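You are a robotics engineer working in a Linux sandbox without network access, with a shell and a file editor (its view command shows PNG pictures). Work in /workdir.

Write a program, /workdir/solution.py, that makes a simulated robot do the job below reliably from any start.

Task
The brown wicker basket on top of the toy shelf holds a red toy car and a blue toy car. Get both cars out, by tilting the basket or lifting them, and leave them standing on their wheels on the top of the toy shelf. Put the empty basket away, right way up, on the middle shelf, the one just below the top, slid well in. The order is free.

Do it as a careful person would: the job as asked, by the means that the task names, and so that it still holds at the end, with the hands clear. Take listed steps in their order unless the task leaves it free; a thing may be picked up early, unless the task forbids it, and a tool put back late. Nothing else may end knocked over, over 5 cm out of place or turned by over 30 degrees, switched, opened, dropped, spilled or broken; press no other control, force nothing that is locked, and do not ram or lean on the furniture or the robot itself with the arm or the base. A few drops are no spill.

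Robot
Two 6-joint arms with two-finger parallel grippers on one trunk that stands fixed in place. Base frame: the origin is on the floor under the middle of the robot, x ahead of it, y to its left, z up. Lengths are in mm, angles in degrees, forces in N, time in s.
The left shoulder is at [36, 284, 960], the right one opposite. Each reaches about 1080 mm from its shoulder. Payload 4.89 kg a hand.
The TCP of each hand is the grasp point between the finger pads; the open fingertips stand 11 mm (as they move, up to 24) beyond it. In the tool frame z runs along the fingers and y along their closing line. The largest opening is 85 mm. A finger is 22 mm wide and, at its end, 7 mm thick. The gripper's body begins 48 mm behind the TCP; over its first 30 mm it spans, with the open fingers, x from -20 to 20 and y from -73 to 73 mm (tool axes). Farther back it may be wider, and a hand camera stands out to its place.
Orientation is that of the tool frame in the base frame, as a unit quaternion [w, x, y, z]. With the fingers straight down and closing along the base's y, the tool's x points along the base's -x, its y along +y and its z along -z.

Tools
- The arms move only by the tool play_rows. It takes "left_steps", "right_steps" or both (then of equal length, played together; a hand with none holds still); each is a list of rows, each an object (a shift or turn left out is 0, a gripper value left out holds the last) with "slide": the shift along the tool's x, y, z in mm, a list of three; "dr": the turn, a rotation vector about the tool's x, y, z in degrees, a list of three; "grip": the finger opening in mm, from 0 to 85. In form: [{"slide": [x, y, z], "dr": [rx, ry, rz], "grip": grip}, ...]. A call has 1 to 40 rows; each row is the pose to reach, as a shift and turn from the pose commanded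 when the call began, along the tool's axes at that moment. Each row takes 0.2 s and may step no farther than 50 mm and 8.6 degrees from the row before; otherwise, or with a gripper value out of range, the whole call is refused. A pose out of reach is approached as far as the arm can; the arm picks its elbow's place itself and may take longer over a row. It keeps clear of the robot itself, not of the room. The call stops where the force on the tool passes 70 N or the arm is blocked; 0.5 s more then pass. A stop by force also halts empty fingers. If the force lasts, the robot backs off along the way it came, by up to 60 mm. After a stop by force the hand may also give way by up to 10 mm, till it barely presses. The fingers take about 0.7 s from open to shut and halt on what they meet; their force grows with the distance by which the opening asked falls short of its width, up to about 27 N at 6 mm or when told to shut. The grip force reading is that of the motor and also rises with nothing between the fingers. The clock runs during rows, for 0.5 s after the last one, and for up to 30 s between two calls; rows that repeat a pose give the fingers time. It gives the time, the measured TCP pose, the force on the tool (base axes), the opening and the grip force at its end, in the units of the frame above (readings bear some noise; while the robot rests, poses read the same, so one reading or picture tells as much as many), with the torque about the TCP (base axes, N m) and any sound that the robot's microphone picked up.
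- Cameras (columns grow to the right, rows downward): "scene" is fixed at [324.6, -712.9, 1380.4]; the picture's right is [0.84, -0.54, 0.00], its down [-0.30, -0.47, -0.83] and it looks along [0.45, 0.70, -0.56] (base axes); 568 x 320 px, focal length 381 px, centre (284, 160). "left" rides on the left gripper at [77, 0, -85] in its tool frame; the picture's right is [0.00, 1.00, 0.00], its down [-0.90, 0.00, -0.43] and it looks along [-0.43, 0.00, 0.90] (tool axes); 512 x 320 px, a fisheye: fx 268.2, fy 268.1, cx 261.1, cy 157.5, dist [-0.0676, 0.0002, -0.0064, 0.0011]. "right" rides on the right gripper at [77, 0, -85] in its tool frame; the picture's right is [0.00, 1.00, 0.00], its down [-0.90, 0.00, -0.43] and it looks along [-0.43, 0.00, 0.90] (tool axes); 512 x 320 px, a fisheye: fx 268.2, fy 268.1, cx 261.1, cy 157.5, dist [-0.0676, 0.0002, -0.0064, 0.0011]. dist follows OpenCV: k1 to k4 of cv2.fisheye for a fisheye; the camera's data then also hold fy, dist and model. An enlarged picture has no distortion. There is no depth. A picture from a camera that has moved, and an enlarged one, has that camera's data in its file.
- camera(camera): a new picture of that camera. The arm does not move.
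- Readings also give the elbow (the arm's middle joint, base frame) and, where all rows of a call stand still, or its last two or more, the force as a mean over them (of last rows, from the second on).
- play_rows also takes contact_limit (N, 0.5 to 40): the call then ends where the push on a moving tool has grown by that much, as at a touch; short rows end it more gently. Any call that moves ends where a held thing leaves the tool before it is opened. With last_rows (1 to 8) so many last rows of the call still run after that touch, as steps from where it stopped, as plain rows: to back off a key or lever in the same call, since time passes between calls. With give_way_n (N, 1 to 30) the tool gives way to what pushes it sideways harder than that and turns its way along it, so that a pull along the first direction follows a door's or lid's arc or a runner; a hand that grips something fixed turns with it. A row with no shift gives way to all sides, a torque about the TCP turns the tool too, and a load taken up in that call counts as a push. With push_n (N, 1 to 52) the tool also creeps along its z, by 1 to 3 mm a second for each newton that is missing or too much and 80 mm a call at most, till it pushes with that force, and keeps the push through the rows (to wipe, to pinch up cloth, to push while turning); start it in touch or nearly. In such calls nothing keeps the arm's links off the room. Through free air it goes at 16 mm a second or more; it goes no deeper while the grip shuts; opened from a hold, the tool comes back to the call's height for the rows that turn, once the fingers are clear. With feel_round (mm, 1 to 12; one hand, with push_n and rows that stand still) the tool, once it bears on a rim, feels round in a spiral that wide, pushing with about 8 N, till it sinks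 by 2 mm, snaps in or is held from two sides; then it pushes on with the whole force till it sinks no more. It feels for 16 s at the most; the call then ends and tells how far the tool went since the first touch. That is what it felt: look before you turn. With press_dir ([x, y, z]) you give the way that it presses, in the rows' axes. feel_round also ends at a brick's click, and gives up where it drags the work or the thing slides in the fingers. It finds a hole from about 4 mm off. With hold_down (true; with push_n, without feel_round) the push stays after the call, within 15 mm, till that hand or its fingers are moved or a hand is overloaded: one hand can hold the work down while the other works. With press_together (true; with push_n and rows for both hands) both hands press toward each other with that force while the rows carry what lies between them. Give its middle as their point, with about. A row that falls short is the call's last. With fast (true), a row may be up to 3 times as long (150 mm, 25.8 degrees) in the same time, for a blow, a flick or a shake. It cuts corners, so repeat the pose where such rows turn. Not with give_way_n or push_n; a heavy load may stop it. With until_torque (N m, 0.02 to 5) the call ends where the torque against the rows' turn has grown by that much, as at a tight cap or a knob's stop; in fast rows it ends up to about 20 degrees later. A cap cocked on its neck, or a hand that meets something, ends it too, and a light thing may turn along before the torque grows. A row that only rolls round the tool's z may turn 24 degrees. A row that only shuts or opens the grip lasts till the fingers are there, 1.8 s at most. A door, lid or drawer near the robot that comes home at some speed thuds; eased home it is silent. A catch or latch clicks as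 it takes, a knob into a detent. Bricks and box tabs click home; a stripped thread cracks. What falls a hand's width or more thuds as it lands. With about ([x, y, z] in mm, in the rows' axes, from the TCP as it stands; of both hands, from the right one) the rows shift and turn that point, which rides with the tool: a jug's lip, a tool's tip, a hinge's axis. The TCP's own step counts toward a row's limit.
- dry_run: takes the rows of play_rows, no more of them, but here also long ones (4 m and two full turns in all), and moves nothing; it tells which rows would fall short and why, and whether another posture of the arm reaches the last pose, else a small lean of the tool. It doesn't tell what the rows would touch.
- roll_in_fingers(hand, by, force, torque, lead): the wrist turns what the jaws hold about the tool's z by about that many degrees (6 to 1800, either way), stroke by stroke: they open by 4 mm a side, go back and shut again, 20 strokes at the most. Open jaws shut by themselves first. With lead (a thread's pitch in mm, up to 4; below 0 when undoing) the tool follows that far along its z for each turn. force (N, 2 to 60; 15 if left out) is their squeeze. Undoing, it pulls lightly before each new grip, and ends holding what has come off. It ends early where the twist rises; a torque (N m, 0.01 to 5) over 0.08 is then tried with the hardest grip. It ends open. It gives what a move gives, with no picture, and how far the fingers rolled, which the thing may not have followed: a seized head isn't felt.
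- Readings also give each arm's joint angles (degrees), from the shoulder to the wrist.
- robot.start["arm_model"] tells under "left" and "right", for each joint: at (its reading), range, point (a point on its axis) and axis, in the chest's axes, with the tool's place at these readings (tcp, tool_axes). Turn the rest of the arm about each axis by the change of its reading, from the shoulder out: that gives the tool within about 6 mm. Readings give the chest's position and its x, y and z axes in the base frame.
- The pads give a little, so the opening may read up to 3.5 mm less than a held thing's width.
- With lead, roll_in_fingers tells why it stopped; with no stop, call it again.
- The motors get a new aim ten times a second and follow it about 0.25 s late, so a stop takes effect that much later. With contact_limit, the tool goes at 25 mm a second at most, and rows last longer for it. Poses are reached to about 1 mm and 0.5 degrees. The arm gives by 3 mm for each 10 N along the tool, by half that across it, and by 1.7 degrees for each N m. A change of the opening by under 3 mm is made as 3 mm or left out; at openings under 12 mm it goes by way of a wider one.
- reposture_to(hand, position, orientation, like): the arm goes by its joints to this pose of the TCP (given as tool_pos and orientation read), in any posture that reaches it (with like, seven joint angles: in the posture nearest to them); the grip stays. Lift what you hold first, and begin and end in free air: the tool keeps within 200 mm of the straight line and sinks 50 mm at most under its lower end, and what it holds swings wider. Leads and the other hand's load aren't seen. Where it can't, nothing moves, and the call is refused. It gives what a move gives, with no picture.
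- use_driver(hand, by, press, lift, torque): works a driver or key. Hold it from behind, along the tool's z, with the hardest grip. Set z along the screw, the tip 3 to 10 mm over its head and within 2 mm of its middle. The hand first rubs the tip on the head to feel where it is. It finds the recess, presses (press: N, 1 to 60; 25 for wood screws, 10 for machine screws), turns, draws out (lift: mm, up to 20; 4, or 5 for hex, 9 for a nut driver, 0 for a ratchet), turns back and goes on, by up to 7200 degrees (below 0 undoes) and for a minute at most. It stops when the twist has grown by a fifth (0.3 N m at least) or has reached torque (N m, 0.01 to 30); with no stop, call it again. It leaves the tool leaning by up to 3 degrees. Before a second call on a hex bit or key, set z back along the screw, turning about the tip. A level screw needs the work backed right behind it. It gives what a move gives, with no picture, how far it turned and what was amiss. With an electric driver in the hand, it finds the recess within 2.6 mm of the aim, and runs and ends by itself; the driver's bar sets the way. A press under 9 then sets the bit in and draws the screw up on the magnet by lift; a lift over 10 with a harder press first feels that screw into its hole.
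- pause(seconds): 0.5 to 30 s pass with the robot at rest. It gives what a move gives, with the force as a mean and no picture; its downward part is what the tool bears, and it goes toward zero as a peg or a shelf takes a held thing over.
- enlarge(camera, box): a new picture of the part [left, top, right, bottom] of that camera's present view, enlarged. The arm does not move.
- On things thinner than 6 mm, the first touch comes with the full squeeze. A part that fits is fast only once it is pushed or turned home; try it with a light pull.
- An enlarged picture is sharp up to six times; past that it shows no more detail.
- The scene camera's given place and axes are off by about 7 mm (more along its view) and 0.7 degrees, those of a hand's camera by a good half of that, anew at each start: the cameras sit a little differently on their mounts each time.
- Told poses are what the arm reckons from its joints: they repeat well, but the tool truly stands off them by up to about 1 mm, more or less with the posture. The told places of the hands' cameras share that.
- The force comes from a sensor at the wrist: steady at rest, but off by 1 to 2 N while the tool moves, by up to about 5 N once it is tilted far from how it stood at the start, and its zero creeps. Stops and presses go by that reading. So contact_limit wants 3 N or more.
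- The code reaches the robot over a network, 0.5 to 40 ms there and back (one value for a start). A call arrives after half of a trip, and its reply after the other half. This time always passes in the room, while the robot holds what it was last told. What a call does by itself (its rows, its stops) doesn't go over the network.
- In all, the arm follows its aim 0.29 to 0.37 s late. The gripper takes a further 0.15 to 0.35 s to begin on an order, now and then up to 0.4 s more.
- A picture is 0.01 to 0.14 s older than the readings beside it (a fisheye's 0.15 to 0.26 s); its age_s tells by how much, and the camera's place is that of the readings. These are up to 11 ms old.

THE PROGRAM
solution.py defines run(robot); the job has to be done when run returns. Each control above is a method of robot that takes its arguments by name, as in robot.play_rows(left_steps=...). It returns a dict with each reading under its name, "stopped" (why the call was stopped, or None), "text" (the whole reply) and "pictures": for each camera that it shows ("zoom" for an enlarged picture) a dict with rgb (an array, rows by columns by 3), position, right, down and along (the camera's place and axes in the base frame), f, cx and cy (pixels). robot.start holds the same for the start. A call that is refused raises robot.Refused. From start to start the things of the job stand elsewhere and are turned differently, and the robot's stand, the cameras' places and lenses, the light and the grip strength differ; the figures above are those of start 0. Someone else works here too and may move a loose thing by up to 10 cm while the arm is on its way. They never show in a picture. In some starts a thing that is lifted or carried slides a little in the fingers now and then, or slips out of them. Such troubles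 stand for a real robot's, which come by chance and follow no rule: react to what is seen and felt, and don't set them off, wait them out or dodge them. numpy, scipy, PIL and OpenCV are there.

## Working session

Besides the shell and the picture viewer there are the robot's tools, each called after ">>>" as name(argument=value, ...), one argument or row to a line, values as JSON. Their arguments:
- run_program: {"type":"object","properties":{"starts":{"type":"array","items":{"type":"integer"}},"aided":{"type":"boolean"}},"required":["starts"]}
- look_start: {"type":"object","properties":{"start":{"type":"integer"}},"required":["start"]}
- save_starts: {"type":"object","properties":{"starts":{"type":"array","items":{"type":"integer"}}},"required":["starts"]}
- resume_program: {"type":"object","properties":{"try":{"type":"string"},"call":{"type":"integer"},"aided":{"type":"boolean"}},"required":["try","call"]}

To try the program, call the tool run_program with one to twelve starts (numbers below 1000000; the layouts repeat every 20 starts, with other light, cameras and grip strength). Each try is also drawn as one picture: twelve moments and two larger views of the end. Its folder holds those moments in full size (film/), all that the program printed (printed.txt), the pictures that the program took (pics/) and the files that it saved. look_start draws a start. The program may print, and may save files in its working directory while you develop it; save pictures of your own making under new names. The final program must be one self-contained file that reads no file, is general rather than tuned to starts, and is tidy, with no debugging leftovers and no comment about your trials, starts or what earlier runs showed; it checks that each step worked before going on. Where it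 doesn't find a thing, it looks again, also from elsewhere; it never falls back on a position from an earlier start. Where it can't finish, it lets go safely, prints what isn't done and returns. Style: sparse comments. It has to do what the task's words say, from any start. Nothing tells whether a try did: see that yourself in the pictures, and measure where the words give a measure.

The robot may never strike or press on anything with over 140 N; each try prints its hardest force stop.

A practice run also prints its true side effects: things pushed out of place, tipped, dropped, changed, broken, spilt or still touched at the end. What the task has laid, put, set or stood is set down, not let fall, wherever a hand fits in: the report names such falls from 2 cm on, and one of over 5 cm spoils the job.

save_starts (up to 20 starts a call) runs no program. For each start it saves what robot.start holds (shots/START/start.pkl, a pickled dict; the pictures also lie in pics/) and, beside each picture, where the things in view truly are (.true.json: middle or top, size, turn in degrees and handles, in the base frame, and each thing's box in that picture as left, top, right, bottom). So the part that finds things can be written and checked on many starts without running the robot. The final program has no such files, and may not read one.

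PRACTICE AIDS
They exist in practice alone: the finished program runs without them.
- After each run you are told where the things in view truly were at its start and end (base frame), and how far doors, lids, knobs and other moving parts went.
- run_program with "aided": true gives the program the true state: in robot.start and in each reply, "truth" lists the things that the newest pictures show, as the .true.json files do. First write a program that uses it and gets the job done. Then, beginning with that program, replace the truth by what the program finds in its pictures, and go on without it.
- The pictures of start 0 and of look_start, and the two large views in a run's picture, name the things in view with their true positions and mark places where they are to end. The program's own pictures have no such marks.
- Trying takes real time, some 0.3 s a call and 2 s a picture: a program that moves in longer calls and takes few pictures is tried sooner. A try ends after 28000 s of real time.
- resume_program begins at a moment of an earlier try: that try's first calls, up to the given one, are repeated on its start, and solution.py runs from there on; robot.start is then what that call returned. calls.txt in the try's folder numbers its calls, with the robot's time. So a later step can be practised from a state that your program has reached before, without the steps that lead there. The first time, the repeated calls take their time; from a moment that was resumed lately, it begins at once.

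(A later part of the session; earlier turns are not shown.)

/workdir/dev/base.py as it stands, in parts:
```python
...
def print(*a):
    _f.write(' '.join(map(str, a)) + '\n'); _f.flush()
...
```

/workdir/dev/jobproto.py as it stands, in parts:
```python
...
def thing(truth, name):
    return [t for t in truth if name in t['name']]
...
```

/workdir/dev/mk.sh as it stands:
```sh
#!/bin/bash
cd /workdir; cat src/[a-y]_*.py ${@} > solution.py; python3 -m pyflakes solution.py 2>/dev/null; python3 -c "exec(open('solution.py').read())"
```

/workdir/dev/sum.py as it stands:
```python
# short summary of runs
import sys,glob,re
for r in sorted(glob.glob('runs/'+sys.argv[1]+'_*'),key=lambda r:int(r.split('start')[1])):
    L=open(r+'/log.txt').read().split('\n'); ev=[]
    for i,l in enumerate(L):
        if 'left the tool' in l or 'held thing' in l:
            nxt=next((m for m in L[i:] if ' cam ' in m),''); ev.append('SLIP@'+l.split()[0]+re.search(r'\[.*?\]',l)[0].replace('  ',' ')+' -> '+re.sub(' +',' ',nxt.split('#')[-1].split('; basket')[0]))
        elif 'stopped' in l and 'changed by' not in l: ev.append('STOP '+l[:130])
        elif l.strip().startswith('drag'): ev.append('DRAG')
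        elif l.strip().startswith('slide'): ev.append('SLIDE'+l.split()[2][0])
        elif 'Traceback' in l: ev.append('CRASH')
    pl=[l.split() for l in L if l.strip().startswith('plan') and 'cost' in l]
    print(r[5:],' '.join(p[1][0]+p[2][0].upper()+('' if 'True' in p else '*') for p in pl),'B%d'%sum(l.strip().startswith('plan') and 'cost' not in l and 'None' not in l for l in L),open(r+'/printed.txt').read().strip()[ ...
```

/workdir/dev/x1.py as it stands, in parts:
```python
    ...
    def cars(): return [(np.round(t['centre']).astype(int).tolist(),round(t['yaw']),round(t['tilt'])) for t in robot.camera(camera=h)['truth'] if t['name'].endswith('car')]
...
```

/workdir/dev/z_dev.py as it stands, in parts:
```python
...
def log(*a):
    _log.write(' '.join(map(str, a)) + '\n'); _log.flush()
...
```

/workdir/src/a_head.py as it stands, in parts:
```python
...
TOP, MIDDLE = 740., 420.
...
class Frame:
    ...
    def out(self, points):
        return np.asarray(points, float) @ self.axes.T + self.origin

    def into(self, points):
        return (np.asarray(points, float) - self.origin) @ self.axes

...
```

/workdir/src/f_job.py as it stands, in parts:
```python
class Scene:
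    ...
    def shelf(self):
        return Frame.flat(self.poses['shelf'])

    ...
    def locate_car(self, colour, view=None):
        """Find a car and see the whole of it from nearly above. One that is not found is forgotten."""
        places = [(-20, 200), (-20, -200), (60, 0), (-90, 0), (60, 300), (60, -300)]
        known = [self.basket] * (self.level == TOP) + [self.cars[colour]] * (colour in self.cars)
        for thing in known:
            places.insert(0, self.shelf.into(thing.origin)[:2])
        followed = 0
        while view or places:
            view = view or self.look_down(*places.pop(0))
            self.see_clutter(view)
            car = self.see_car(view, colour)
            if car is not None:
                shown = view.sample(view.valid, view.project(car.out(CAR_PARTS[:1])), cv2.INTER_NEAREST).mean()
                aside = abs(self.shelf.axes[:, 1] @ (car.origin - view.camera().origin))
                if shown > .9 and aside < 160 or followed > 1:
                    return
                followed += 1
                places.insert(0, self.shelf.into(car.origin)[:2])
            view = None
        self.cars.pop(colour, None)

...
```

>>> run_program(
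  starts=[40,41,42,43,44,45,46,47,48,49,50,51],
  aided=true,
)

```text
start 40: the program crashed; ended at 15 s after 7 calls; force stops 0; side effects: none; picture: runs/020_start40/film.png
truly, at the start (base frame, mm): toy car middle [812.0, -8.0, 766.0], turned -45.0 degrees; toy shelf top shelf top [831.0, 53.0, 740.0], turned -45.0 degrees; toy car middle [897.0, -93.0, 766.0], turned -45.0 degrees; apple basket middle [854.0, -51.0, 785.0], turned 45.0 degrees; toy shelf second shelf top [831.0, 53.0, 420.0], turned -45.0 degrees; letter block middle [619.0, 305.0, 760.0], turned -22.0 degrees
truly, at the end (base frame, mm): toy car middle [812.0, -8.0, 766.0], turned -45.0 degrees; toy shelf top shelf top [831.0, 53.0, 740.0], turned -45.0 degrees; toy car middle [897.0, -93.0, 766.0], turned -45.0 degrees; apple basket middle [854.0, -51.0, 785.0], turned 45.0 degrees; toy shelf second shelf top [831.0, 53.0, 420.0], turned -45.0 degrees; letter block middle [619.0, 305.0, 760.0], turned -22.0 degrees
Traceback (most recent call last):
  File "solution.py", line 1337, in run
    try: _run(_Robot(robot))
         ~~~~^^^^^^^^^^^^^^^
  File "solution.py", line 1263, in run
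    attempt(scene, cars.run)
    ~~~~~~~^^^^^^^^^^^^^^^^^
  File "solution.py", line 1251, in attempt
    step()
    ~~~~^^
  File "solution.py", line 1051, in run
    scene.locate_car(colour, view)
    ~~~~~~~~~~~~~~~~^^^^^^^^^^^^^^
  File "solution.py", line 801, in locate_car
    known = [self.basket] * (self.level == TOP) + [self.cars[colour]] * (colour in self.cars)
                                                   ~~~~~~~~~^^^^^^^^
KeyError: 'red'

start 41: the program crashed; ended at 13 s after 7 calls; force stops 0; side effects: none; picture: runs/020_start41/film.png
truly, at the start (base frame, mm): toy car middle [752.0, -68.0, 766.0], turned -45.0 degrees; toy shelf top shelf top [760.0, -17.0, 740.0], turned -45.0 degrees; toy car middle [837.0, -152.0, 766.0], turned -45.0 degrees; apple basket middle [795.0, -110.0, 785.0], turned 45.0 degrees; toy shelf second shelf top [760.0, -17.0, 420.0], turned -45.0 degrees; letter block middle [559.0, 246.0, 760.0], turned -22.0 degrees
truly, at the end (base frame, mm): toy car middle [752.0, -68.0, 766.0], turned -45.0 degrees; toy shelf top shelf top [760.0, -17.0, 740.0], turned -45.0 degrees; toy car middle [837.0, -152.0, 766.0], turned -45.0 degrees; apple basket middle [795.0, -110.0, 785.0], turned 45.0 degrees; toy shelf second shelf top [760.0, -17.0, 420.0], turned -45.0 degrees; letter block middle [559.0, 246.0, 760.0], turned -22.0 degrees
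Traceback (most recent call last):
  File "solution.py", line 1337, in run
    try: _run(_Robot(robot))
         ~~~~^^^^^^^^^^^^^^^
  File "solution.py", line 1263, in run
    attempt(scene, cars.run)
    ~~~~~~~^^^^^^^^^^^^^^^^^
  File "solution.py", line 1251, in attempt
    step()
    ~~~~^^
  File "solution.py", line 1051, in run
    scene.locate_car(colour, view)
    ~~~~~~~~~~~~~~~~^^^^^^^^^^^^^^
  File "solution.py", line 801, in locate_car
    known = [self.basket] * (self.level == TOP) + [self.cars[colour]] * (colour in self.cars)
                                                   ~~~~~~~~~^^^^^^^^
KeyError: 'red'

start 42: the program crashed; ended at 13 s after 7 calls; force stops 0; side effects: none; picture: runs/020_start42/film.png
truly, at the start (base frame, mm): toy car middle [691.0, -30.0, 766.0], turned -90.0 degrees; toy shelf top shelf top [725.0, 0.0, 740.0], turned -90.0 degrees; toy car middle [691.0, -150.0, 766.0], turned -90.0 degrees; apple basket middle [691.0, -90.0, 785.0], turned 0.0 degrees; toy shelf second shelf top [725.0, 0.0, 420.0], turned -90.0 degrees; family room light switch middle [867.0, 330.0, 1173.0], turned to 25.0 degrees (shut -25.0, open 25.0); letter block middle [777.0, 328.0, 760.0], turned -67.0 degrees
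truly, at the end (base frame, mm): toy car middle [691.0, -30.0, 766.0], turned -90.0 degrees; toy shelf top shelf top [725.0, 0.0, 740.0], turned -90.0 degrees; toy car middle [691.0, -150.0, 766.0], turned -90.0 degrees; apple basket middle [691.0, -90.0, 785.0], turned 0.0 degrees; toy shelf second shelf top [725.0, 0.0, 420.0], turned -90.0 degrees
truly, parts that move: family room light switch turns from -25 (shut) to 25 (open) degrees: 25 at the start, 25 to 25 on the way, 25 at the end
Traceback (most recent call last):
  File "solution.py", line 1337, in run
    try: _run(_Robot(robot))
         ~~~~^^^^^^^^^^^^^^^
  File "solution.py", line 1263, in run
    attempt(scene, cars.run)
    ~~~~~~~^^^^^^^^^^^^^^^^^
  File "solution.py", line 1251, in attempt
    step()
    ~~~~^^
  File "solution.py", line 1051, in run
    scene.locate_car(colour, view)
    ~~~~~~~~~~~~~~~~^^^^^^^^^^^^^^
  File "solution.py", line 801, in locate_car
    known = [self.basket] * (self.level == TOP) + [self.cars[colour]] * (colour in self.cars)
                                                   ~~~~~~~~~^^^^^^^^
KeyError: 'red'

start 43: the program crashed; ended at 14 s after 7 calls; force stops 0; side effects: none; picture: runs/020_start43/film.png
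truly, at the start (base frame, mm): toy car middle [720.0, -166.0, 766.0], turned -90.0 degrees; toy shelf top shelf top [725.0, -100.0, 740.0], turned -90.0 degrees; toy car middle [720.0, -286.0, 766.0], turned -90.0 degrees; apple basket middle [720.0, -226.0, 785.0], turned 0.0 degrees; family room light switch middle [867.0, 230.0, 1173.0], turned to 25.0 degrees (shut -25.0, open 25.0); letter block middle [806.0, 192.0, 760.0], turned -67.0 degrees
truly, at the end (base frame, mm): toy car middle [720.0, -166.0, 766.0], turned -90.0 degrees; toy shelf top shelf top [725.0, -100.0, 740.0], turned -90.0 degrees; toy car middle [720.0, -286.0, 766.0], turned -90.0 degrees; apple basket middle [720.0, -226.0, 785.0], turned 0.0 degrees
truly, parts that move: family room light switch turns from -25 (shut) to 25 (open) degrees: 25 at the start, 25 to 25 on the way, 25 at the end
Traceback (most recent call last):
  File "solution.py", line 1337, in run
    try: _run(_Robot(robot))
         ~~~~^^^^^^^^^^^^^^^
  File "solution.py", line 1263, in run
    attempt(scene, cars.run)
    ~~~~~~~^^^^^^^^^^^^^^^^^
  File "solution.py", line 1251, in attempt
    step()
    ~~~~^^
  File "solution.py", line 1051, in run
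    scene.locate_car(colour, view)
    ~~~~~~~~~~~~~~~~^^^^^^^^^^^^^^
  File "solution.py", line 801, in locate_car
    known = [self.basket] * (self.level == TOP) + [self.cars[colour]] * (colour in self.cars)
                                                   ~~~~~~~~~^^^^^^^^
KeyError: 'red'

start 44: the program crashed; ended at 15 s after 7 calls; force stops 0; side effects: none; picture: runs/020_start44/film.png
truly, at the start (base frame, mm): toy car middle [720.0, -174.0, 766.0], turned -90.0 degrees; toy shelf top shelf top [725.0, 0.0, 740.0], turned -90.0 degrees; toy car middle [720.0, -294.0, 766.0], turned -90.0 degrees; apple basket middle [720.0, -234.0, 785.0], turned 0.0 degrees; letter block middle [806.0, 183.0, 760.0], turned -67.0 degrees; family room light switch middle [867.0, 330.0, 1173.0], turned to 25.0 degrees (shut -25.0, open 25.0)
truly, at the end (base frame, mm): toy car middle [720.0, -174.0, 766.0], turned -90.0 degrees; toy shelf top shelf top [725.0, 0.0, 740.0], turned -90.0 degrees; toy car middle [720.0, -294.0, 766.0], turned -90.0 degrees; apple basket middle [720.0, -234.0, 785.0], turned 0.0 degrees
truly, parts that move: family room light switch turns from -25 (shut) to 25 (open) degrees: 25 at the start, 25 to 25 on the way, 25 at the end
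Traceback (most recent call last):
  File "solution.py", line 1337, in run
    try: _run(_Robot(robot))
         ~~~~^^^^^^^^^^^^^^^
  File "solution.py", line 1263, in run
    attempt(scene, cars.run)
    ~~~~~~~^^^^^^^^^^^^^^^^^
  File "solution.py", line 1251, in attempt
    step()
    ~~~~^^
  File "solution.py", line 1051, in run
    scene.locate_car(colour, view)
    ~~~~~~~~~~~~~~~~^^^^^^^^^^^^^^
  File "solution.py", line 801, in locate_car
    known = [self.basket] * (self.level == TOP) + [self.cars[colour]] * (colour in self.cars)
                                                   ~~~~~~~~~^^^^^^^^
KeyError: 'red'

start 45: the program crashed; ended at 12 s after 7 calls; force stops 0; side effects: none; picture: runs/020_start45/film.png
truly, at the start (base frame, mm): toy car middle [720.0, -156.0, 766.0], turned -90.0 degrees; toy shelf top shelf top [725.0, -50.0, 740.0], turned -90.0 degrees; toy car middle [720.0, -276.0, 766.0], turned -90.0 degrees; apple basket middle [720.0, -216.0, 785.0], turned 0.0 degrees; letter block middle [806.0, 202.0, 760.0], turned -67.0 degrees
truly, at the end (base frame, mm): toy car middle [720.0, -156.0, 766.0], turned -90.0 degrees; toy shelf top shelf top [725.0, -50.0, 740.0], turned -90.0 degrees; toy car middle [720.0, -276.0, 766.0], turned -90.0 degrees; apple basket middle [720.0, -216.0, 785.0], turned 0.0 degrees
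Traceback (most recent call last):
  File "solution.py", line 1337, in run
    try: _run(_Robot(robot))
         ~~~~^^^^^^^^^^^^^^^
  File "solution.py", line 1263, in run
    attempt(scene, cars.run)
    ~~~~~~~^^^^^^^^^^^^^^^^^
  File "solution.py", line 1251, in attempt
    step()
    ~~~~^^
  File "solution.py", line 1051, in run
    scene.locate_car(colour, view)
    ~~~~~~~~~~~~~~~~^^^^^^^^^^^^^^
  File "solution.py", line 801, in locate_car
    known = [self.basket] * (self.level == TOP) + [self.cars[colour]] * (colour in self.cars)
                                                   ~~~~~~~~~^^^^^^^^
KeyError: 'red'

start 46: the program crashed; ended at 13 s after 7 calls; force stops 0; side effects: none; picture: runs/020_start46/film.png
truly, at the start (base frame, mm): toy car middle [720.0, -216.0, 766.0], turned -90.0 degrees; toy shelf top shelf top [725.0, -50.0, 740.0], turned -90.0 degrees; toy car middle [720.0, -336.0, 766.0], turned -90.0 degrees; apple basket middle [720.0, -276.0, 785.0], turned 0.0 degrees; letter block middle [806.0, 142.0, 760.0], turned -67.0 degrees; family room light switch middle [867.0, 280.0, 1173.0], turned to 25.0 degrees (shut -25.0, open 25.0)
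truly, at the end (base frame, mm): toy car middle [720.0, -216.0, 766.0], turned -90.0 degrees; toy shelf top shelf top [725.0, -50.0, 740.0], turned -90.0 degrees; toy car middle [720.0, -336.0, 766.0], turned -90.0 degrees; apple basket middle [720.0, -276.0, 785.0], turned 0.0 degrees
truly, parts that move: family room light switch turns from -25 (shut) to 25 (open) degrees: 25 at the start, 25 to 25 on the way, 25 at the end
Traceback (most recent call last):
  File "solution.py", line 1337, in run
    try: _run(_Robot(robot))
         ~~~~^^^^^^^^^^^^^^^
  File "solution.py", line 1263, in run
    attempt(scene, cars.run)
    ~~~~~~~^^^^^^^^^^^^^^^^^
  File "solution.py", line 1251, in attempt
    step()
    ~~~~^^
  File "solution.py", line 1051, in run
    scene.locate_car(colour, view)
    ~~~~~~~~~~~~~~~~^^^^^^^^^^^^^^
  File "solution.py", line 801, in locate_car
    known = [self.basket] * (self.level == TOP) + [self.cars[colour]] * (colour in self.cars)
                                                   ~~~~~~~~~^^^^^^^^
KeyError: 'red'

start 47: the program crashed; ended at 13 s after 7 calls; force stops 0; side effects: none; picture: runs/020_start47/film.png
truly, at the start (base frame, mm): toy car middle [720.0, -169.0, 766.0], turned -90.0 degrees; toy shelf top shelf top [725.0, -50.0, 740.0], turned -90.0 degrees; toy car middle [720.0, -289.0, 766.0], turned -90.0 degrees; apple basket middle [720.0, -229.0, 785.0], turned 0.0 degrees; family room light switch middle [867.0, 280.0, 1173.0], turned to 25.0 degrees (shut -25.0, open 25.0); letter block middle [806.0, 189.0, 760.0], turned -67.0 degrees
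truly, at the end (base frame, mm): toy car middle [720.0, -169.0, 766.0], turned -90.0 degrees; toy shelf top shelf top [725.0, -50.0, 740.0], turned -90.0 degrees; toy car middle [720.0, -289.0, 766.0], turned -90.0 degrees; apple basket middle [720.0, -229.0, 785.0], turned 0.0 degrees
truly, parts that move: family room light switch turns from -25 (shut) to 25 (open) degrees: 25 at the start, 25 to 25 on the way, 25 at the end
Traceback (most recent call last):
  File "solution.py", line 1337, in run
    try: _run(_Robot(robot))
         ~~~~^^^^^^^^^^^^^^^
  File "solution.py", line 1263, in run
    attempt(scene, cars.run)
    ~~~~~~~^^^^^^^^^^^^^^^^^
  File "solution.py", line 1251, in attempt
    step()
    ~~~~^^
  File "solution.py", line 1051, in run
    scene.locate_car(colour, view)
    ~~~~~~~~~~~~~~~~^^^^^^^^^^^^^^
  File "solution.py", line 801, in locate_car
    known = [self.basket] * (self.level == TOP) + [self.cars[colour]] * (colour in self.cars)
                                                   ~~~~~~~~~^^^^^^^^
KeyError: 'red'

start 48: the program crashed; ended at 15 s after 7 calls; force stops 0; side effects: none; picture: runs/020_start48/film.png
truly, at the start (base frame, mm): toy car middle [720.0, -159.0, 766.0], turned -90.0 degrees; toy shelf top shelf top [725.0, -50.0, 740.0], turned -90.0 degrees; toy car middle [720.0, -279.0, 766.0], turned -90.0 degrees; apple basket middle [720.0, -219.0, 785.0], turned 0.0 degrees; family room light switch middle [867.0, 280.0, 1173.0], turned to 25.0 degrees (shut -25.0, open 25.0); letter block middle [806.0, 199.0, 760.0], turned -67.0 degrees
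truly, at the end (base frame, mm): toy car middle [720.0, -159.0, 766.0], turned -90.0 degrees; toy shelf top shelf top [725.0, -50.0, 740.0], turned -90.0 degrees; toy car middle [720.0, -279.0, 766.0], turned -90.0 degrees; apple basket middle [720.0, -219.0, 785.0], turned 0.0 degrees
truly, parts that move: family room light switch turns from -25 (shut) to 25 (open) degrees: 25 at the start, 25 to 25 on the way, 25 at the end
Traceback (most recent call last):
  File "solution.py", line 1337, in run
    try: _run(_Robot(robot))
         ~~~~^^^^^^^^^^^^^^^
  File "solution.py", line 1263, in run
    attempt(scene, cars.run)
    ~~~~~~~^^^^^^^^^^^^^^^^^
  File "solution.py", line 1251, in attempt
    step()
    ~~~~^^
  File "solution.py", line 1051, in run
    scene.locate_car(colour, view)
    ~~~~~~~~~~~~~~~~^^^^^^^^^^^^^^
  File "solution.py", line 801, in locate_car
    known = [self.basket] * (self.level == TOP) + [self.cars[colour]] * (colour in self.cars)
                                                   ~~~~~~~~~^^^^^^^^
KeyError: 'red'

start 49: the program crashed; ended at 13 s after 7 calls; force stops 0; side effects: none; picture: runs/020_start49/film.png
truly, at the start (base frame, mm): toy car middle [720.0, -145.0, 766.0], turned -90.0 degrees; toy shelf top shelf top [725.0, -50.0, 740.0], turned -90.0 degrees; toy car middle [720.0, -265.0, 766.0], turned -90.0 degrees; apple basket middle [720.0, -205.0, 785.0], turned 0.0 degrees; family room light switch middle [867.0, 280.0, 1173.0], turned to 25.0 degrees (shut -25.0, open 25.0); letter block middle [806.0, 213.0, 760.0], turned -67.0 degrees
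truly, at the end (base frame, mm): toy car middle [720.0, -145.0, 766.0], turned -90.0 degrees; toy shelf top shelf top [725.0, -50.0, 740.0], turned -90.0 degrees; toy car middle [720.0, -265.0, 766.0], turned -90.0 degrees; apple basket middle [720.0, -205.0, 785.0], turned 0.0 degrees
truly, parts that move: family room light switch turns from -25 (shut) to 25 (open) degrees: 25 at the start, 25 to 25 on the way, 25 at the end
Traceback (most recent call last):
  File "solution.py", line 1337, in run
    try: _run(_Robot(robot))
         ~~~~^^^^^^^^^^^^^^^
  File "solution.py", line 1263, in run
    attempt(scene, cars.run)
    ~~~~~~~^^^^^^^^^^^^^^^^^
  File "solution.py", line 1251, in attempt
    step()
    ~~~~^^
  File "solution.py", line 1051, in run
    scene.locate_car(colour, view)
    ~~~~~~~~~~~~~~~~^^^^^^^^^^^^^^
  File "solution.py", line 801, in locate_car
    known = [self.basket] * (self.level == TOP) + [self.cars[colour]] * (colour in self.cars)
                                                   ~~~~~~~~~^^^^^^^^
KeyError: 'red'

start 50: the program crashed; ended at 14 s after 7 calls; force stops 0; side effects: none; picture: runs/020_start50/film.png
truly, at the start (base frame, mm): toy car middle [720.0, -198.0, 766.0], turned -90.0 degrees; toy shelf top shelf top [725.0, -50.0, 740.0], turned -90.0 degrees; toy car middle [720.0, -318.0, 766.0], turned -90.0 degrees; apple basket middle [720.0, -258.0, 785.0], turned 0.0 degrees; letter block middle [806.0, 160.0, 760.0], turned -67.0 degrees
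truly, at the end (base frame, mm): toy car middle [720.0, -198.0, 766.0], turned -90.0 degrees; toy shelf top shelf top [725.0, -50.0, 740.0], turned -90.0 degrees; toy car middle [720.0, -318.0, 766.0], turned -90.0 degrees; apple basket middle [720.0, -258.0, 785.0], turned 0.0 degrees
Traceback (most recent call last):
  File "solution.py", line 1337, in run
    try: _run(_Robot(robot))
         ~~~~^^^^^^^^^^^^^^^
  File "solution.py", line 1263, in run
    attempt(scene, cars.run)
    ~~~~~~~^^^^^^^^^^^^^^^^^
  File "solution.py", line 1251, in attempt
    step()
    ~~~~^^
  File "solution.py", line 1051, in run
    scene.locate_car(colour, view)
    ~~~~~~~~~~~~~~~~^^^^^^^^^^^^^^
  File "solution.py", line 801, in locate_car
    known = [self.basket] * (self.level == TOP) + [self.cars[colour]] * (colour in self.cars)
                                                   ~~~~~~~~~^^^^^^^^
KeyError: 'red'

start 51: the program crashed; ended at 14 s after 7 calls; force stops 0; side effects: none; picture: runs/020_start51/film.png
truly, at the start (base frame, mm): toy car middle [820.0, 0.0, 766.0], turned -45.0 degrees; toy shelf top shelf top [831.0, 53.0, 740.0], turned -45.0 degrees; toy car middle [905.0, -85.0, 766.0], turned -45.0 degrees; apple basket middle [863.0, -42.0, 785.0], turned 45.0 degrees; toy shelf second shelf top [831.0, 53.0, 420.0], turned -45.0 degrees; letter block middle [628.0, 314.0, 760.0], turned -22.0 degrees
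truly, at the end (base frame, mm): toy car middle [820.0, 0.0, 766.0], turned -45.0 degrees; toy shelf top shelf top [831.0, 53.0, 740.0], turned -45.0 degrees; toy car middle [905.0, -85.0, 766.0], turned -45.0 degrees; apple basket middle [863.0, -42.0, 785.0], turned 45.0 degrees; toy shelf second shelf top [831.0, 53.0, 420.0], turned -45.0 degrees; letter block middle [628.0, 314.0, 760.0], turned -22.0 degrees
Traceback (most recent call last):
  File "solution.py", line 1337, in run
    try: _run(_Robot(robot))
         ~~~~^^^^^^^^^^^^^^^
  File "solution.py", line 1263, in run
    attempt(scene, cars.run)
    ~~~~~~~^^^^^^^^^^^^^^^^^
  File "solution.py", line 1251, in attempt
    step()
    ~~~~^^
  File "solution.py", line 1051, in run
    scene.locate_car(colour, view)
    ~~~~~~~~~~~~~~~~^^^^^^^^^^^^^^
  File "solution.py", line 801, in locate_car
    known = [self.basket] * (self.level == TOP) + [self.cars[colour]] * (colour in self.cars)
                                                   ~~~~~~~~~^^^^^^^^
KeyError: 'red'
```

```bash
cd /workdir; python3 - <<'EOF'
s=open('src/f_job.py').read()
a=s.index("        places = [(-20, 200), (-20, -200), (60, 0)"); b=s.index("        followed = 0")
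s=s[:a]+'''        likely = [self.cars.get(colour), self.basket if self.level == TOP else None]
        places = [self.shelf.into(thing.origin)[:2] for thing in likely if thing]
        places += [(-20, 200), (-20, -200), (60, 0), (-90, 0), (60, 300), (60, -300)]
'''+s[b:]
open('src/f_job.py','w').write(s)
EOF
dev/mk.sh dev/z_dev.py
```

```text
(no output)
```

>>> run_program(
  starts=[41],
  aided=true,
)

```text
start 41: the program ran to its end; ended at 142 s after 77 calls; force stops 0; side effects: none; picture: runs/021_start41/film.png
truly, at the start (base frame, mm): toy car middle [752.0, -68.0, 766.0], turned -45.0 degrees; toy shelf top shelf top [760.0, -17.0, 740.0], turned -45.0 degrees; toy car middle [837.0, -152.0, 766.0], turned -45.0 degrees; apple basket middle [795.0, -110.0, 785.0], turned 45.0 degrees; toy shelf second shelf top [760.0, -17.0, 420.0], turned -45.0 degrees; letter block middle [559.0, 246.0, 760.0], turned -22.0 degrees
truly, at the end (base frame, mm): toy car middle [611.0, 46.0, 760.0], turned -134.0 degrees; toy shelf top shelf top [760.0, -17.0, 740.0], turned -45.0 degrees; toy car middle [610.0, 151.0, 760.0], turned -134.0 degrees; apple basket middle [852.0, -80.0, 465.0], turned 45.0 degrees; toy shelf second shelf top [760.0, -17.0, 420.0], turned -45.0 degrees; letter block middle [559.0, 246.0, 760.0], turned -22.0 degrees
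Done: both cars stand on the top, the basket is on the middle shelf.
```

>>> run_program(
  starts=[40,42,43,44,45,46,47,48,49,50,51,52],
  aided=true,
)

```text
start 40: the program ran to its end; ended at 148 s after 84 calls; force stops 0; side effects: none; picture: runs/022_start40/film.png
truly, at the start (base frame, mm): toy car middle [812.0, -8.0, 766.0], turned -45.0 degrees; toy shelf top shelf top [831.0, 53.0, 740.0], turned -45.0 degrees; toy car middle [897.0, -93.0, 766.0], turned -45.0 degrees; apple basket middle [854.0, -51.0, 785.0], turned 45.0 degrees; toy shelf second shelf top [831.0, 53.0, 420.0], turned -45.0 degrees; letter block middle [619.0, 305.0, 760.0], turned -22.0 degrees
truly, at the end (base frame, mm): toy car middle [669.0, 213.0, 760.0], turned -135.0 degrees; toy shelf top shelf top [831.0, 53.0, 740.0], turned -45.0 degrees; toy car middle [703.0, 117.0, 760.0], turned -45.0 degrees; apple basket middle [922.0, -8.0, 465.0], turned 45.0 degrees; toy shelf second shelf top [831.0, 53.0, 420.0], turned -45.0 degrees; letter block middle [619.0, 305.0, 760.0], turned -22.0 degrees
Done: both cars stand on the top, the basket is on the middle shelf.

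start 42: the program ran to its end; ended at 135 s after 77 calls; force stops 0; side effects: none; picture: runs/022_start42/film.png
truly, at the start (base frame, mm): toy car middle [691.0, -30.0, 766.0], turned -90.0 degrees; toy shelf top shelf top [725.0, 0.0, 740.0], turned -90.0 degrees; toy car middle [691.0, -150.0, 766.0], turned -90.0 degrees; apple basket middle [691.0, -90.0, 785.0], turned 0.0 degrees; toy shelf second shelf top [725.0, 0.0, 420.0], turned -90.0 degrees; family room light switch middle [867.0, 330.0, 1173.0], turned to 25.0 degrees (shut -25.0, open 25.0); letter block middle [777.0, 328.0, 760.0], turned -67.0 degrees
truly, at the end (base frame, mm): toy car middle [742.0, 152.0, 760.0], turned -180.0 degrees; toy shelf top shelf top [725.0, 0.0, 740.0], turned -90.0 degrees; toy car middle [682.0, 270.0, 760.0], turned 180.0 degrees; apple basket middle [746.0, -112.0, 465.0], turned 0.0 degrees; letter block middle [777.0, 328.0, 760.0], turned -67.0 degrees; family room light switch middle [867.0, 330.0, 1173.0], turned to 25.0 degrees (shut -25.0, open 25.0)
truly, parts that move: family room light switch turns from -25 (shut) to 25 (open) degrees: 25 at the start, 25 to 25 on the way, 25 at the end
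Done: both cars stand on the top, the basket is on the middle shelf.

start 43: the program ran to its end; ended at 191 s after 109 calls; force stops 0; side effects: none; picture: runs/022_start43/film.png
truly, at the start (base frame, mm): toy car middle [720.0, -166.0, 766.0], turned -90.0 degrees; toy shelf top shelf top [725.0, -100.0, 740.0], turned -90.0 degrees; toy car middle [720.0, -286.0, 766.0], turned -90.0 degrees; apple basket middle [720.0, -226.0, 785.0], turned 0.0 degrees; family room light switch middle [867.0, 230.0, 1173.0], turned to 25.0 degrees (shut -25.0, open 25.0); letter block middle [806.0, 192.0, 760.0], turned -67.0 degrees
truly, at the end (base frame, mm): toy car middle [739.0, 18.0, 760.0], turned 0.0 degrees; toy shelf top shelf top [725.0, -100.0, 740.0], turned -90.0 degrees; toy car middle [710.0, 137.0, 760.0], turned 0.0 degrees; apple basket middle [746.0, -133.0, 465.0], turned 0.0 degrees; toy shelf second shelf top [725.0, -100.0, 420.0], turned -90.0 degrees; family room light switch middle [867.0, 230.0, 1173.0], turned to 25.0 degrees (shut -25.0, open 25.0); letter block middle [806.0, 192.0, 760.0], turned -67.0 degrees
truly, parts that move: family room light switch turns from -25 (shut) to 25 (open) degrees: 25 at the start, 25 to 25 on the way, 25 at the end
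Done: both cars stand on the top, the basket is on the middle shelf.

start 44: the program ran to its end; ended at 141 s after 77 calls; force stops 0; side effects: none; picture: runs/022_start44/film.png
truly, at the start (base frame, mm): toy car middle [720.0, -174.0, 766.0], turned -90.0 degrees; toy shelf top shelf top [725.0, 0.0, 740.0], turned -90.0 degrees; toy car middle [720.0, -294.0, 766.0], turned -90.0 degrees; apple basket middle [720.0, -234.0, 785.0], turned 0.0 degrees; letter block middle [806.0, 183.0, 760.0], turned -67.0 degrees; family room light switch middle [867.0, 330.0, 1173.0], turned to 25.0 degrees (shut -25.0, open 25.0)
truly, at the end (base frame, mm): toy car middle [740.0, -1.0, 760.0], turned -1.0 degrees; toy shelf top shelf top [725.0, 0.0, 740.0], turned -90.0 degrees; toy car middle [710.0, 134.0, 760.0], turned 0.0 degrees; apple basket middle [746.0, -111.0, 465.0], turned 0.0 degrees; letter block middle [806.0, 183.0, 760.0], turned -67.0 degrees; family room light switch middle [867.0, 330.0, 1173.0], turned to 25.0 degrees (shut -25.0, open 25.0)
truly, parts that move: family room light switch turns from -25 (shut) to 25 (open) degrees: 25 at the start, 25 to 25 on the way, 25 at the end
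Done: both cars stand on the top, the basket is on the middle shelf.

start 45: the program ran to its end; ended at 136 s after 77 calls; force stops 0; side effects: none; picture: runs/022_start45/film.png
truly, at the start (base frame, mm): toy car middle [720.0, -156.0, 766.0], turned -90.0 degrees; toy shelf top shelf top [725.0, -50.0, 740.0], turned -90.0 degrees; toy car middle [720.0, -276.0, 766.0], turned -90.0 degrees; apple basket middle [720.0, -216.0, 785.0], turned 0.0 degrees; letter block middle [806.0, 202.0, 760.0], turned -67.0 degrees
truly, at the end (base frame, mm): toy car middle [739.0, 25.0, 760.0], turned 0.0 degrees; toy shelf top shelf top [725.0, -50.0, 740.0], turned -90.0 degrees; toy car middle [710.0, 146.0, 760.0], turned 0.0 degrees; apple basket middle [746.0, -159.0, 465.0], turned 0.0 degrees; letter block middle [806.0, 202.0, 760.0], turned -67.0 degrees
Done: both cars stand on the top, the basket is on the middle shelf.

start 46: the program ran to its end; ended at 148 s after 84 calls; force stops 0; side effects: none; picture: runs/022_start46/film.png
truly, at the start (base frame, mm): toy car middle [720.0, -216.0, 766.0], turned -90.0 degrees; toy shelf top shelf top [725.0, -50.0, 740.0], turned -90.0 degrees; toy car middle [720.0, -336.0, 766.0], turned -90.0 degrees; apple basket middle [720.0, -276.0, 785.0], turned 0.0 degrees; letter block middle [806.0, 142.0, 760.0], turned -67.0 degrees; family room light switch middle [867.0, 280.0, 1173.0], turned to 25.0 degrees (shut -25.0, open 25.0)
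truly, at the end (base frame, mm): toy car middle [739.0, -37.0, 760.0], turned 180.0 degrees; toy shelf top shelf top [725.0, -50.0, 740.0], turned -90.0 degrees; toy car middle [710.0, 83.0, 760.0], turned 0.0 degrees; apple basket middle [746.0, -161.0, 465.0], turned 0.0 degrees; letter block middle [806.0, 142.0, 760.0], turned -67.0 degrees; family room light switch middle [867.0, 280.0, 1173.0], turned to 25.0 degrees (shut -25.0, open 25.0)
truly, parts that move: family room light switch turns from -25 (shut) to 25 (open) degrees: 25 at the start, 25 to 25 on the way, 25 at the end
Done: both cars stand on the top, the basket is on the middle shelf.

start 47: the program ran to its end; ended at 139 s after 77 calls; force stops 0; side effects: none; picture: runs/022_start47/film.png
truly, at the start (base frame, mm): toy car middle [720.0, -169.0, 766.0], turned -90.0 degrees; toy shelf top shelf top [725.0, -50.0, 740.0], turned -90.0 degrees; toy car middle [720.0, -289.0, 766.0], turned -90.0 degrees; apple basket middle [720.0, -229.0, 785.0], turned 0.0 degrees; family room light switch middle [867.0, 280.0, 1173.0], turned to 25.0 degrees (shut -25.0, open 25.0); letter block middle [806.0, 189.0, 760.0], turned -67.0 degrees
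truly, at the end (base frame, mm): toy car middle [739.0, 12.0, 760.0], turned -180.0 degrees; toy shelf top shelf top [725.0, -50.0, 740.0], turned -90.0 degrees; toy car middle [709.0, 144.0, 760.0], turned 180.0 degrees; apple basket middle [746.0, -160.0, 465.0], turned 0.0 degrees; family room light switch middle [867.0, 280.0, 1173.0], turned to 25.0 degrees (shut -25.0, open 25.0); letter block middle [806.0, 189.0, 760.0], turned -67.0 degrees
truly, parts that move: family room light switch turns from -25 (shut) to 25 (open) degrees: 25 at the start, 25 to 25 on the way, 25 at the end
Done: both cars stand on the top, the basket is on the middle shelf.

start 48: the program ran to its end; ended at 135 s after 77 calls; force stops 0; side effects: none; picture: runs/022_start48/film.png
truly, at the start (base frame, mm): toy car middle [720.0, -159.0, 766.0], turned -90.0 degrees; toy shelf top shelf top [725.0, -50.0, 740.0], turned -90.0 degrees; toy car middle [720.0, -279.0, 766.0], turned -90.0 degrees; apple basket middle [720.0, -219.0, 785.0], turned 0.0 degrees; family room light switch middle [867.0, 280.0, 1173.0], turned to 25.0 degrees (shut -25.0, open 25.0); letter block middle [806.0, 199.0, 760.0], turned -67.0 degrees
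truly, at the end (base frame, mm): toy car middle [742.0, 23.0, 760.0], turned 0.0 degrees; toy shelf top shelf top [725.0, -50.0, 740.0], turned -90.0 degrees; toy car middle [712.0, 143.0, 760.0], turned 0.0 degrees; apple basket middle [746.0, -161.0, 465.0], turned 0.0 degrees; family room light switch middle [867.0, 280.0, 1173.0], turned to 25.0 degrees (shut -25.0, open 25.0); letter block middle [806.0, 199.0, 760.0], turned -67.0 degrees
truly, parts that move: family room light switch turns from -25 (shut) to 25 (open) degrees: 25 at the start, 25 to 25 on the way, 25 at the end
Done: both cars stand on the top, the basket is on the middle shelf.

start 49: the program ran to its end; ended at 289 s after 175 calls; force stops 0; side effects: none; picture: runs/022_start49/film.png
truly, at the start (base frame, mm): toy car middle [720.0, -145.0, 766.0], turned -90.0 degrees; toy shelf top shelf top [725.0, -50.0, 740.0], turned -90.0 degrees; toy car middle [720.0, -265.0, 766.0], turned -90.0 degrees; apple basket middle [720.0, -205.0, 785.0], turned 0.0 degrees; family room light switch middle [867.0, 280.0, 1173.0], turned to 25.0 degrees (shut -25.0, open 25.0); letter block middle [806.0, 213.0, 760.0], turned -67.0 degrees
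truly, at the end (base frame, mm): toy car middle [740.0, 38.0, 760.0], turned 0.0 degrees; toy shelf top shelf top [725.0, -50.0, 740.0], turned -90.0 degrees; toy car middle [709.0, 160.0, 760.0], turned 0.0 degrees; apple basket middle [746.0, -161.0, 465.0], turned 0.0 degrees; family room light switch middle [867.0, 280.0, 1173.0], turned to 25.0 degrees (shut -25.0, open 25.0); letter block middle [806.0, 213.0, 760.0], turned -67.0 degrees
truly, parts that move: family room light switch turns from -25 (shut) to 25 (open) degrees: 25 at the start, 25 to 25 on the way, 25 at the end
Done: both cars stand on the top, the basket is on the middle shelf.

start 50: the program ran to its end; ended at 140 s after 77 calls; force stops 0; side effects: none; picture: runs/022_start50/film.png
truly, at the start (base frame, mm): toy car middle [720.0, -198.0, 766.0], turned -90.0 degrees; toy shelf top shelf top [725.0, -50.0, 740.0], turned -90.0 degrees; toy car middle [720.0, -318.0, 766.0], turned -90.0 degrees; apple basket middle [720.0, -258.0, 785.0], turned 0.0 degrees; letter block middle [806.0, 160.0, 760.0], turned -67.0 degrees
truly, at the end (base frame, mm): toy car middle [712.0, 118.0, 760.0], turned -180.0 degrees; toy shelf top shelf top [725.0, -50.0, 740.0], turned -90.0 degrees; toy car middle [740.0, -19.0, 760.0], turned -180.0 degrees; apple basket middle [746.0, -130.0, 465.0], turned 0.0 degrees; toy shelf second shelf top [725.0, -50.0, 420.0], turned -90.0 degrees; letter block middle [806.0, 160.0, 760.0], turned -67.0 degrees
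Done: both cars stand on the top, the basket is on the middle shelf.

start 51: the program ran to its end; ended at 187 s after 102 calls; force stops 0; side effects: none; picture: runs/022_start51/film.png
truly, at the start (base frame, mm): toy car middle [820.0, 0.0, 766.0], turned -45.0 degrees; toy shelf top shelf top [831.0, 53.0, 740.0], turned -45.0 degrees; toy car middle [905.0, -85.0, 766.0], turned -45.0 degrees; apple basket middle [863.0, -42.0, 785.0], turned 45.0 degrees; toy shelf second shelf top [831.0, 53.0, 420.0], turned -45.0 degrees; letter block middle [628.0, 314.0, 760.0], turned -22.0 degrees
truly, at the end (base frame, mm): toy car middle [607.0, 212.0, 760.0], turned -134.0 degrees; toy shelf top shelf top [831.0, 53.0, 740.0], turned -45.0 degrees; toy car middle [723.0, 161.0, 760.0], turned -135.0 degrees; apple basket middle [923.0, -9.0, 465.0], turned 45.0 degrees; letter block middle [628.0, 314.0, 760.0], turned -22.0 degrees
Done: both cars stand on the top, the basket is on the middle shelf.

start 52: the program ran to its end; ended at 173 s after 97 calls; force stops 0; side effects: none; picture: runs/022_start52/film.png
truly, at the start (base frame, mm): toy car middle [720.0, -106.0, 766.0], turned -90.0 degrees; toy shelf top shelf top [725.0, 0.0, 740.0], turned -90.0 degrees; toy car middle [720.0, -226.0, 766.0], turned -90.0 degrees; apple basket middle [720.0, -166.0, 785.0], turned 0.0 degrees; toy shelf second shelf top [725.0, 0.0, 420.0], turned -90.0 degrees; family room light switch middle [867.0, 330.0, 1173.0], turned to 25.0 degrees (shut -25.0, open 25.0); letter block middle [806.0, 252.0, 760.0], turned -67.0 degrees
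truly, at the end (base frame, mm): toy car middle [739.0, 76.0, 760.0], turned 0.0 degrees; toy shelf top shelf top [725.0, 0.0, 740.0], turned -90.0 degrees; toy car middle [693.0, 196.0, 760.0], turned -180.0 degrees; apple basket middle [746.0, -109.0, 465.0], turned 0.0 degrees; letter block middle [806.0, 252.0, 760.0], turned -67.0 degrees; family room light switch middle [867.0, 330.0, 1173.0], turned to 25.0 degrees (shut -25.0, open 25.0)
truly, parts that move: family room light switch turns from -25 (shut) to 25 (open) degrees: 25 at the start, 25 to 25 on the way, 25 at the end
Done: both cars stand on the top, the basket is on the middle shelf.
```

```bash
cd /workdir; python3 dev/sum.py 022 | cut -c1-400; grep "END" runs/022_*/log.txt | cut -c1-170
```

```text
022_start40 | rR bR bR | B1 | Done
022_start42 | bR rR | B1 | Done
022_start43 | bR rR rR rR | B1 | Done | SLIP@32[ -2 -65 887] ->  car [-35 -69 769] 74 t115; car [-14 238 760] -90 t0
022_start44 | bR rR | B1 | Done
022_start45 | bR rR | B1 | Done
022_start46 | bR rR rR | B1 | Done
022_start47 | bR rR | B1 | Done
022_start48 | bR rR | B1 | Done
022_start49 | bR rR rR rR rR rR rR rR | B1 | Done | SLIDET | SLIP@53[ -20 -114 819] ->  car [ -28 -114 766] -139 t180; car [-17 210 760] -90 t0 | SLIP@67[ -27 -113 820] ->  car [-29 -95 766] -148 t180; car [-17 210 760] -90 t0
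022_start50 | rR bR | B1 | Done
022_start51 | rR bR bR | B1 | Done | SLIDET | SLIDEF | DRAG
022_start52 | bR rR rR | B1 | Done | SLIDET
runs/022_start40/log.txt:END car [ -1 227 760] 90 t0; car [-46 135 760] 180 t0; basket [  20 -109  465] -0 t0
runs/022_start42/log.txt:END car [ 15 152 760] 90 t0; car [-46 270 760] 90 t0; basket [  20 -112  465] 0 t0
runs/022_start43/log.txt:END car [ 15 119 760] -90 t0; car [-14 238 760] -90 t0; basket [ 22 -32 465] 0 t0
runs/022_start44/log.txt:END car [ 15   0 760] -91 t0; car [-16 135 760] -90 t0; basket [  21 -110  465] 0 t0
runs/022_start45/log.txt:END car [ 15  74 760] -90 t0; car [-14 195 760] -90 t0; basket [  22 -110  465] 0 t0
runs/022_start46/log.txt:END car [ 15  13 760] 90 t0; car [-14 133 760] -90 t0; basket [  22 -111  465] -0 t0
runs/022_start47/log.txt:END car [ 15  63 760] 90 t0; car [-15 195 760] 90 t0; basket [  22 -109  465] -0 t0
runs/022_start48/log.txt:END car [ 15  74 760] -90 t0; car [-15 194 760] -90 t0; basket [  19 -110  465] 0 t0
runs/022_start49/log.txt:END car [ 15  88 760] -90 t0; car [-17 210 760] -90 t0; basket [  21 -111  465] 0 t0
runs/022_start50/log.txt:END car [-14 167 760] 90 t0; car [ 14  30 760] 90 t0; basket [ 20 -81 465] -0 t0
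runs/022_start51/log.txt:END car [-45 270 760] 91 t0; car [  0 152 760] 90 t0; basket [  19 -110  465] -0 t0
runs/022_start52/log.txt:END car [ 15  75 760] -90 t0; car [-31 195 760] 90 t0; basket [  20 -110  465] -0 t0
```

View /workdir/runs/022_start40/film.png

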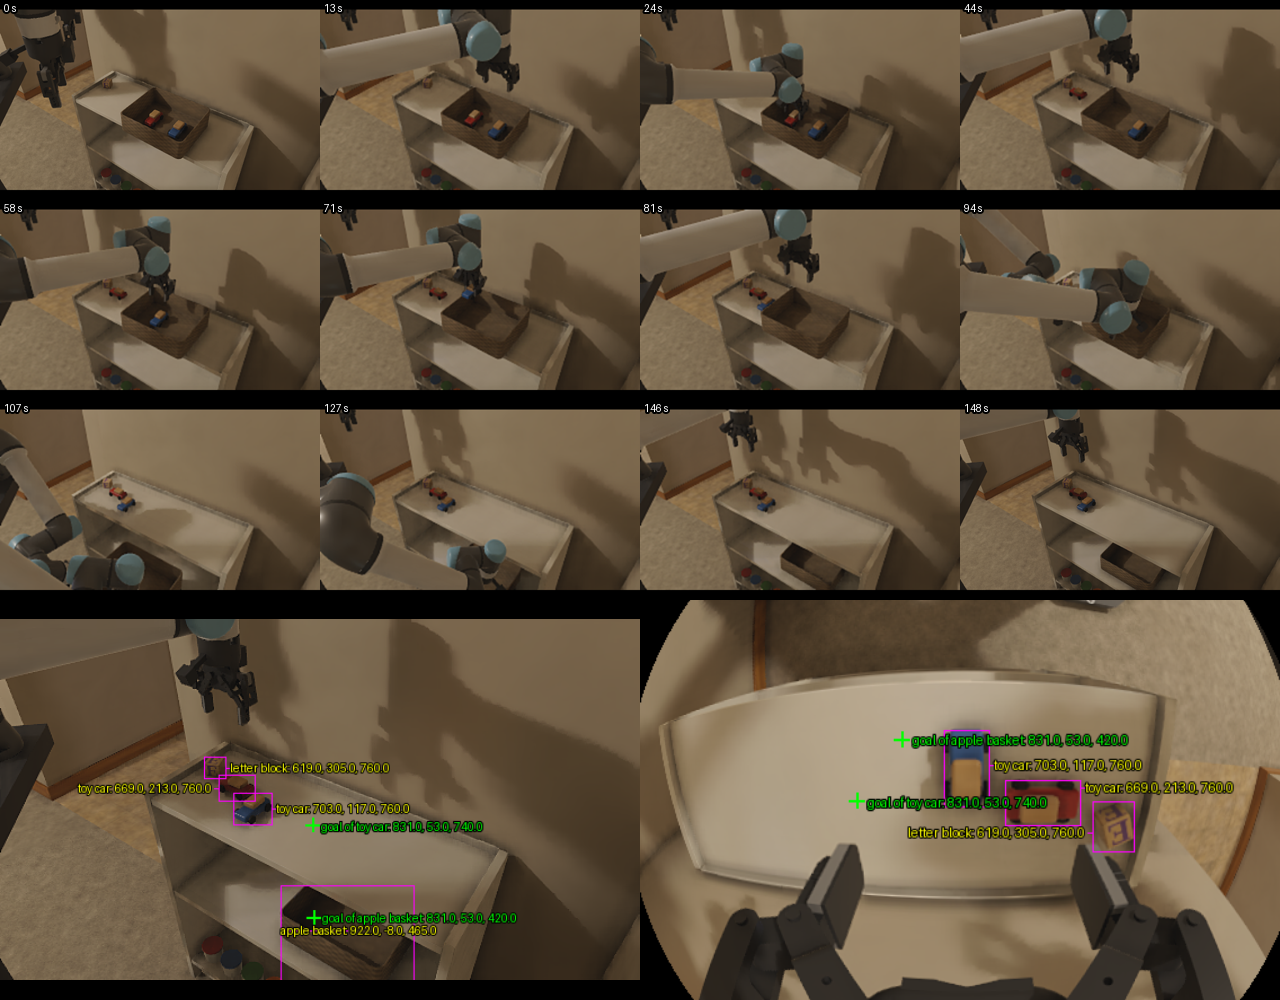

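```bash
cd /workdir; for s in 49 51 52; do echo == $s; awk '/find_car/{next} /best_fit/{next} {print}' runs/022_start$s/log.txt | grep -B1 "plan\|slide\|drag\|put \|left the\|/grip" | grep -v "^--" | cut -c1-135 | awk '/plan -|plan 60/{exit} {print}' | sed 's/; basket.*//' | tail -n +5 | head -48; done
```

```text
== 49
 23 cam right # car [ -5 -95 766] -180 t0; car [-17 210 760] -90 t0
      plan red right cost 1.5 o 64 firm True [ -4 -96 772] [0. 0. 0.] (0.5s)
 32 play r t62 [ -2 -95 886] F [0 0 0] o 28.4 0 
      put False [ 15  90 760] -90 roll 0 (10.4s)
 37 cam right # car [ 49 -80 766] -131 t180; car [-17 210 760] -90 t0
      plan None (0.7s)
 42 play r t78 [  32 -102  890] F [0 0 0] o 76.3 0 
      slide red True (25.4s)
 44 cam right # car [ -23 -115  766] -132 t180; car [-17 210 760] -90 t0
      plan red right cost 0.0 o 64 firm True [ -21 -116  789] [48. -0.  0.] (0.9s)
 52 play r t93 [ -20 -114  789] F [0 0 1] o 38.1 30 
 53 play r t94 [ -20 -114  819] F [0 0 0] o 29.6 0 stopped in row 5 (right hand): the held thing left the tool; the commanded 
      put False [ 15  90 763] -90 roll -137 (3.2s)
 58 cam right # car [ -28 -114  766] -139 t180; car [-17 210 760] -90 t0
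      plan red right cost 0.0 o 64 firm True [ -29 -116  789] [40.  0.  0.] (0.4s)
 66 play r t111 [ -27 -114  789] F [0 0 1] o 38.1 30 
 67 play r t112 [ -27 -113  820] F [0 0 0] o 29.9 0 stopped in row 5 (right hand): the held thing left the tool; the commanded 
      put False [ 15  90 763] -90 roll -137 (3.2s)
 72 cam right # car [-29 -95 766] -148 t180; car [-17 210 760] -90 t0
      plan red right cost 0.0 o 64 firm True [-28 -96 789] [31. -0.  0.] (0.5s)
 83 play r t139 [ -1  90 787] F [-1  1  3] o 38.1 30 stopped in row 5 (right hand): the force on the tool changed by as much as 
      put False [ 15  90 763] -90 roll -137 (23.8s)
 90 cam right # car [  8  93 763] 90 t115; car [-17 210 760] -90 t0
      plan red right cost 9.0 o 60 firm True [ 13  91 776] [-89.  -7.   0.] (0.5s)
101 play r t168 [-22  88 793] F [0 2 2] o 23.1 0 stopped in row 4 (right hand): the force on the tool changed by as much as 
      put False [-15  90 772] 90 roll 42 (12.1s)
108 cam right # car [ 20  85 760] -90 t0; car [-17 210 760] -90 t0
      plan red right cost 1.5 o 64 firm True [ 22  85 766] [-90.   0.   0.] (0.4s)
121 cam right # car [ 20  85 760] -90 t0; car [-17 210 760] -90 t0
      plan red right cost 1.5 o 64 firm True [ 21  85 766] [89.  0.  0.] (0.5s)
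132 play r t217 [ 15  90 766] F [0 0 2] o 38.1 30 stopped in row 5 (right hand): the force on the tool changed by as much as 
      put True [ 15  90 760] -90 roll 0 (11.3s)
139 cam right # car [ 15  88 760] -90 t0; car [-17 210 760] -90 t0
== 51
 23 cam right # car [-45 270 760] 91 t0; car [ -48 -150  766] 180 t0
      plan blue right cost 3.9 o 64 firm True [ -49 -152  774] [ -1.   0. -12.] (0.6s)
 30 cam right # car [-45 270 760] 91 t0; car [-106 -197  766] 180 t0
      plan None (0.4s)
 39 play r t71 [ -90 -184  889] F [0 0 0] o 62.5 0 
      slide blue True (28.9s)
 41 cam right # car [-45 270 760] 91 t0; car [-106 -197  766] 180 t0
      plan None (0.2s)
      slide blue False (0.6s)
 46 play r t87 [ -82 -119  898] F [0 0 0] o 0.0 26 
      drag blue True (28.3s)
 48 cam right # car [-45 270 760] 91 t0; car [ -85 -120  766] 180 t0
      plan blue right cost 1.5 o 64 firm True [ -85 -118  772] [-0.  0.  0.] (0.4s)
 59 play r t113 [  0 150 764] F [0 1 2] o 38.0 25 stopped in row 5 (right hand): the force on the tool changed by as much as 
      put True [  0 150 760] 90 roll 0 (23.8s)
 66 cam right # car [-45 270 760] 91 t0; car [  0 152 760] 90 t0
== 52
 23 cam right # car [  -5 -107  766] 180 t0; car [-31 195 760] 90 t0
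      plan red right cost 1.5 o 64 firm True [  -4 -108  772] [-0.  0.  0.] (0.4s)
 30 cam right # car [-45 -59 766] -179 t0; car [-31 195 760] 90 t0
      plan None (0.9s)
 41 play r t76 [   2 -129  890] F [ 0 -1  0] o 62.1 0 
      slide red True (56.8s)
 43 cam right # car [  -6 -128  766] -178 t0; car [-31 195 760] 90 t0
      plan red right cost 1.5 o 64 firm True [  -5 -129  772] [3. 0. 0.] (0.4s)
 54 play r t102 [ 15  76 767] F [ 0 -1  1] o 38.0 26 stopped in row 5 (right hand): the force on the tool changed by as much as 
      put True [ 15  75 760] -90 roll 0 (20.1s)
 61 cam right # car [ 15  75 760] -90 t0; car [-31 195 760] 90 t0
```

```bash
cd /workdir; python3 - <<'EOF'
import glob,re
for r in sorted(glob.glob('runs/01[5-9]_*')+glob.glob('runs/022_*')):
    L=open(r+'/log.txt').read().split('\n'); out=[]
    for i,l in enumerate(L):
        if l.strip().startswith('put '):
            roll=abs(int(re.search(r'roll (-?\d+)',l)[1])); p=L[i-1]
            m=re.search(r' o ([\d.]+) (\d+)',p)
            if not m: out.append('?'); continue
            kind={0:'U',42:'S',137:'R'}[roll]
            out.append(kind+('i' if 'injected' in p else '-' if int(m[2])<10 else '+'))
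    print(r[5:],*out,end=' || ')
EOF
```

```text
Traceback (most recent call last):
  File "<stdin>", line 3, in <module>
FileNotFoundError: [Errno 2] No such file or directory: 'runs/015_start3/log.txt'
```

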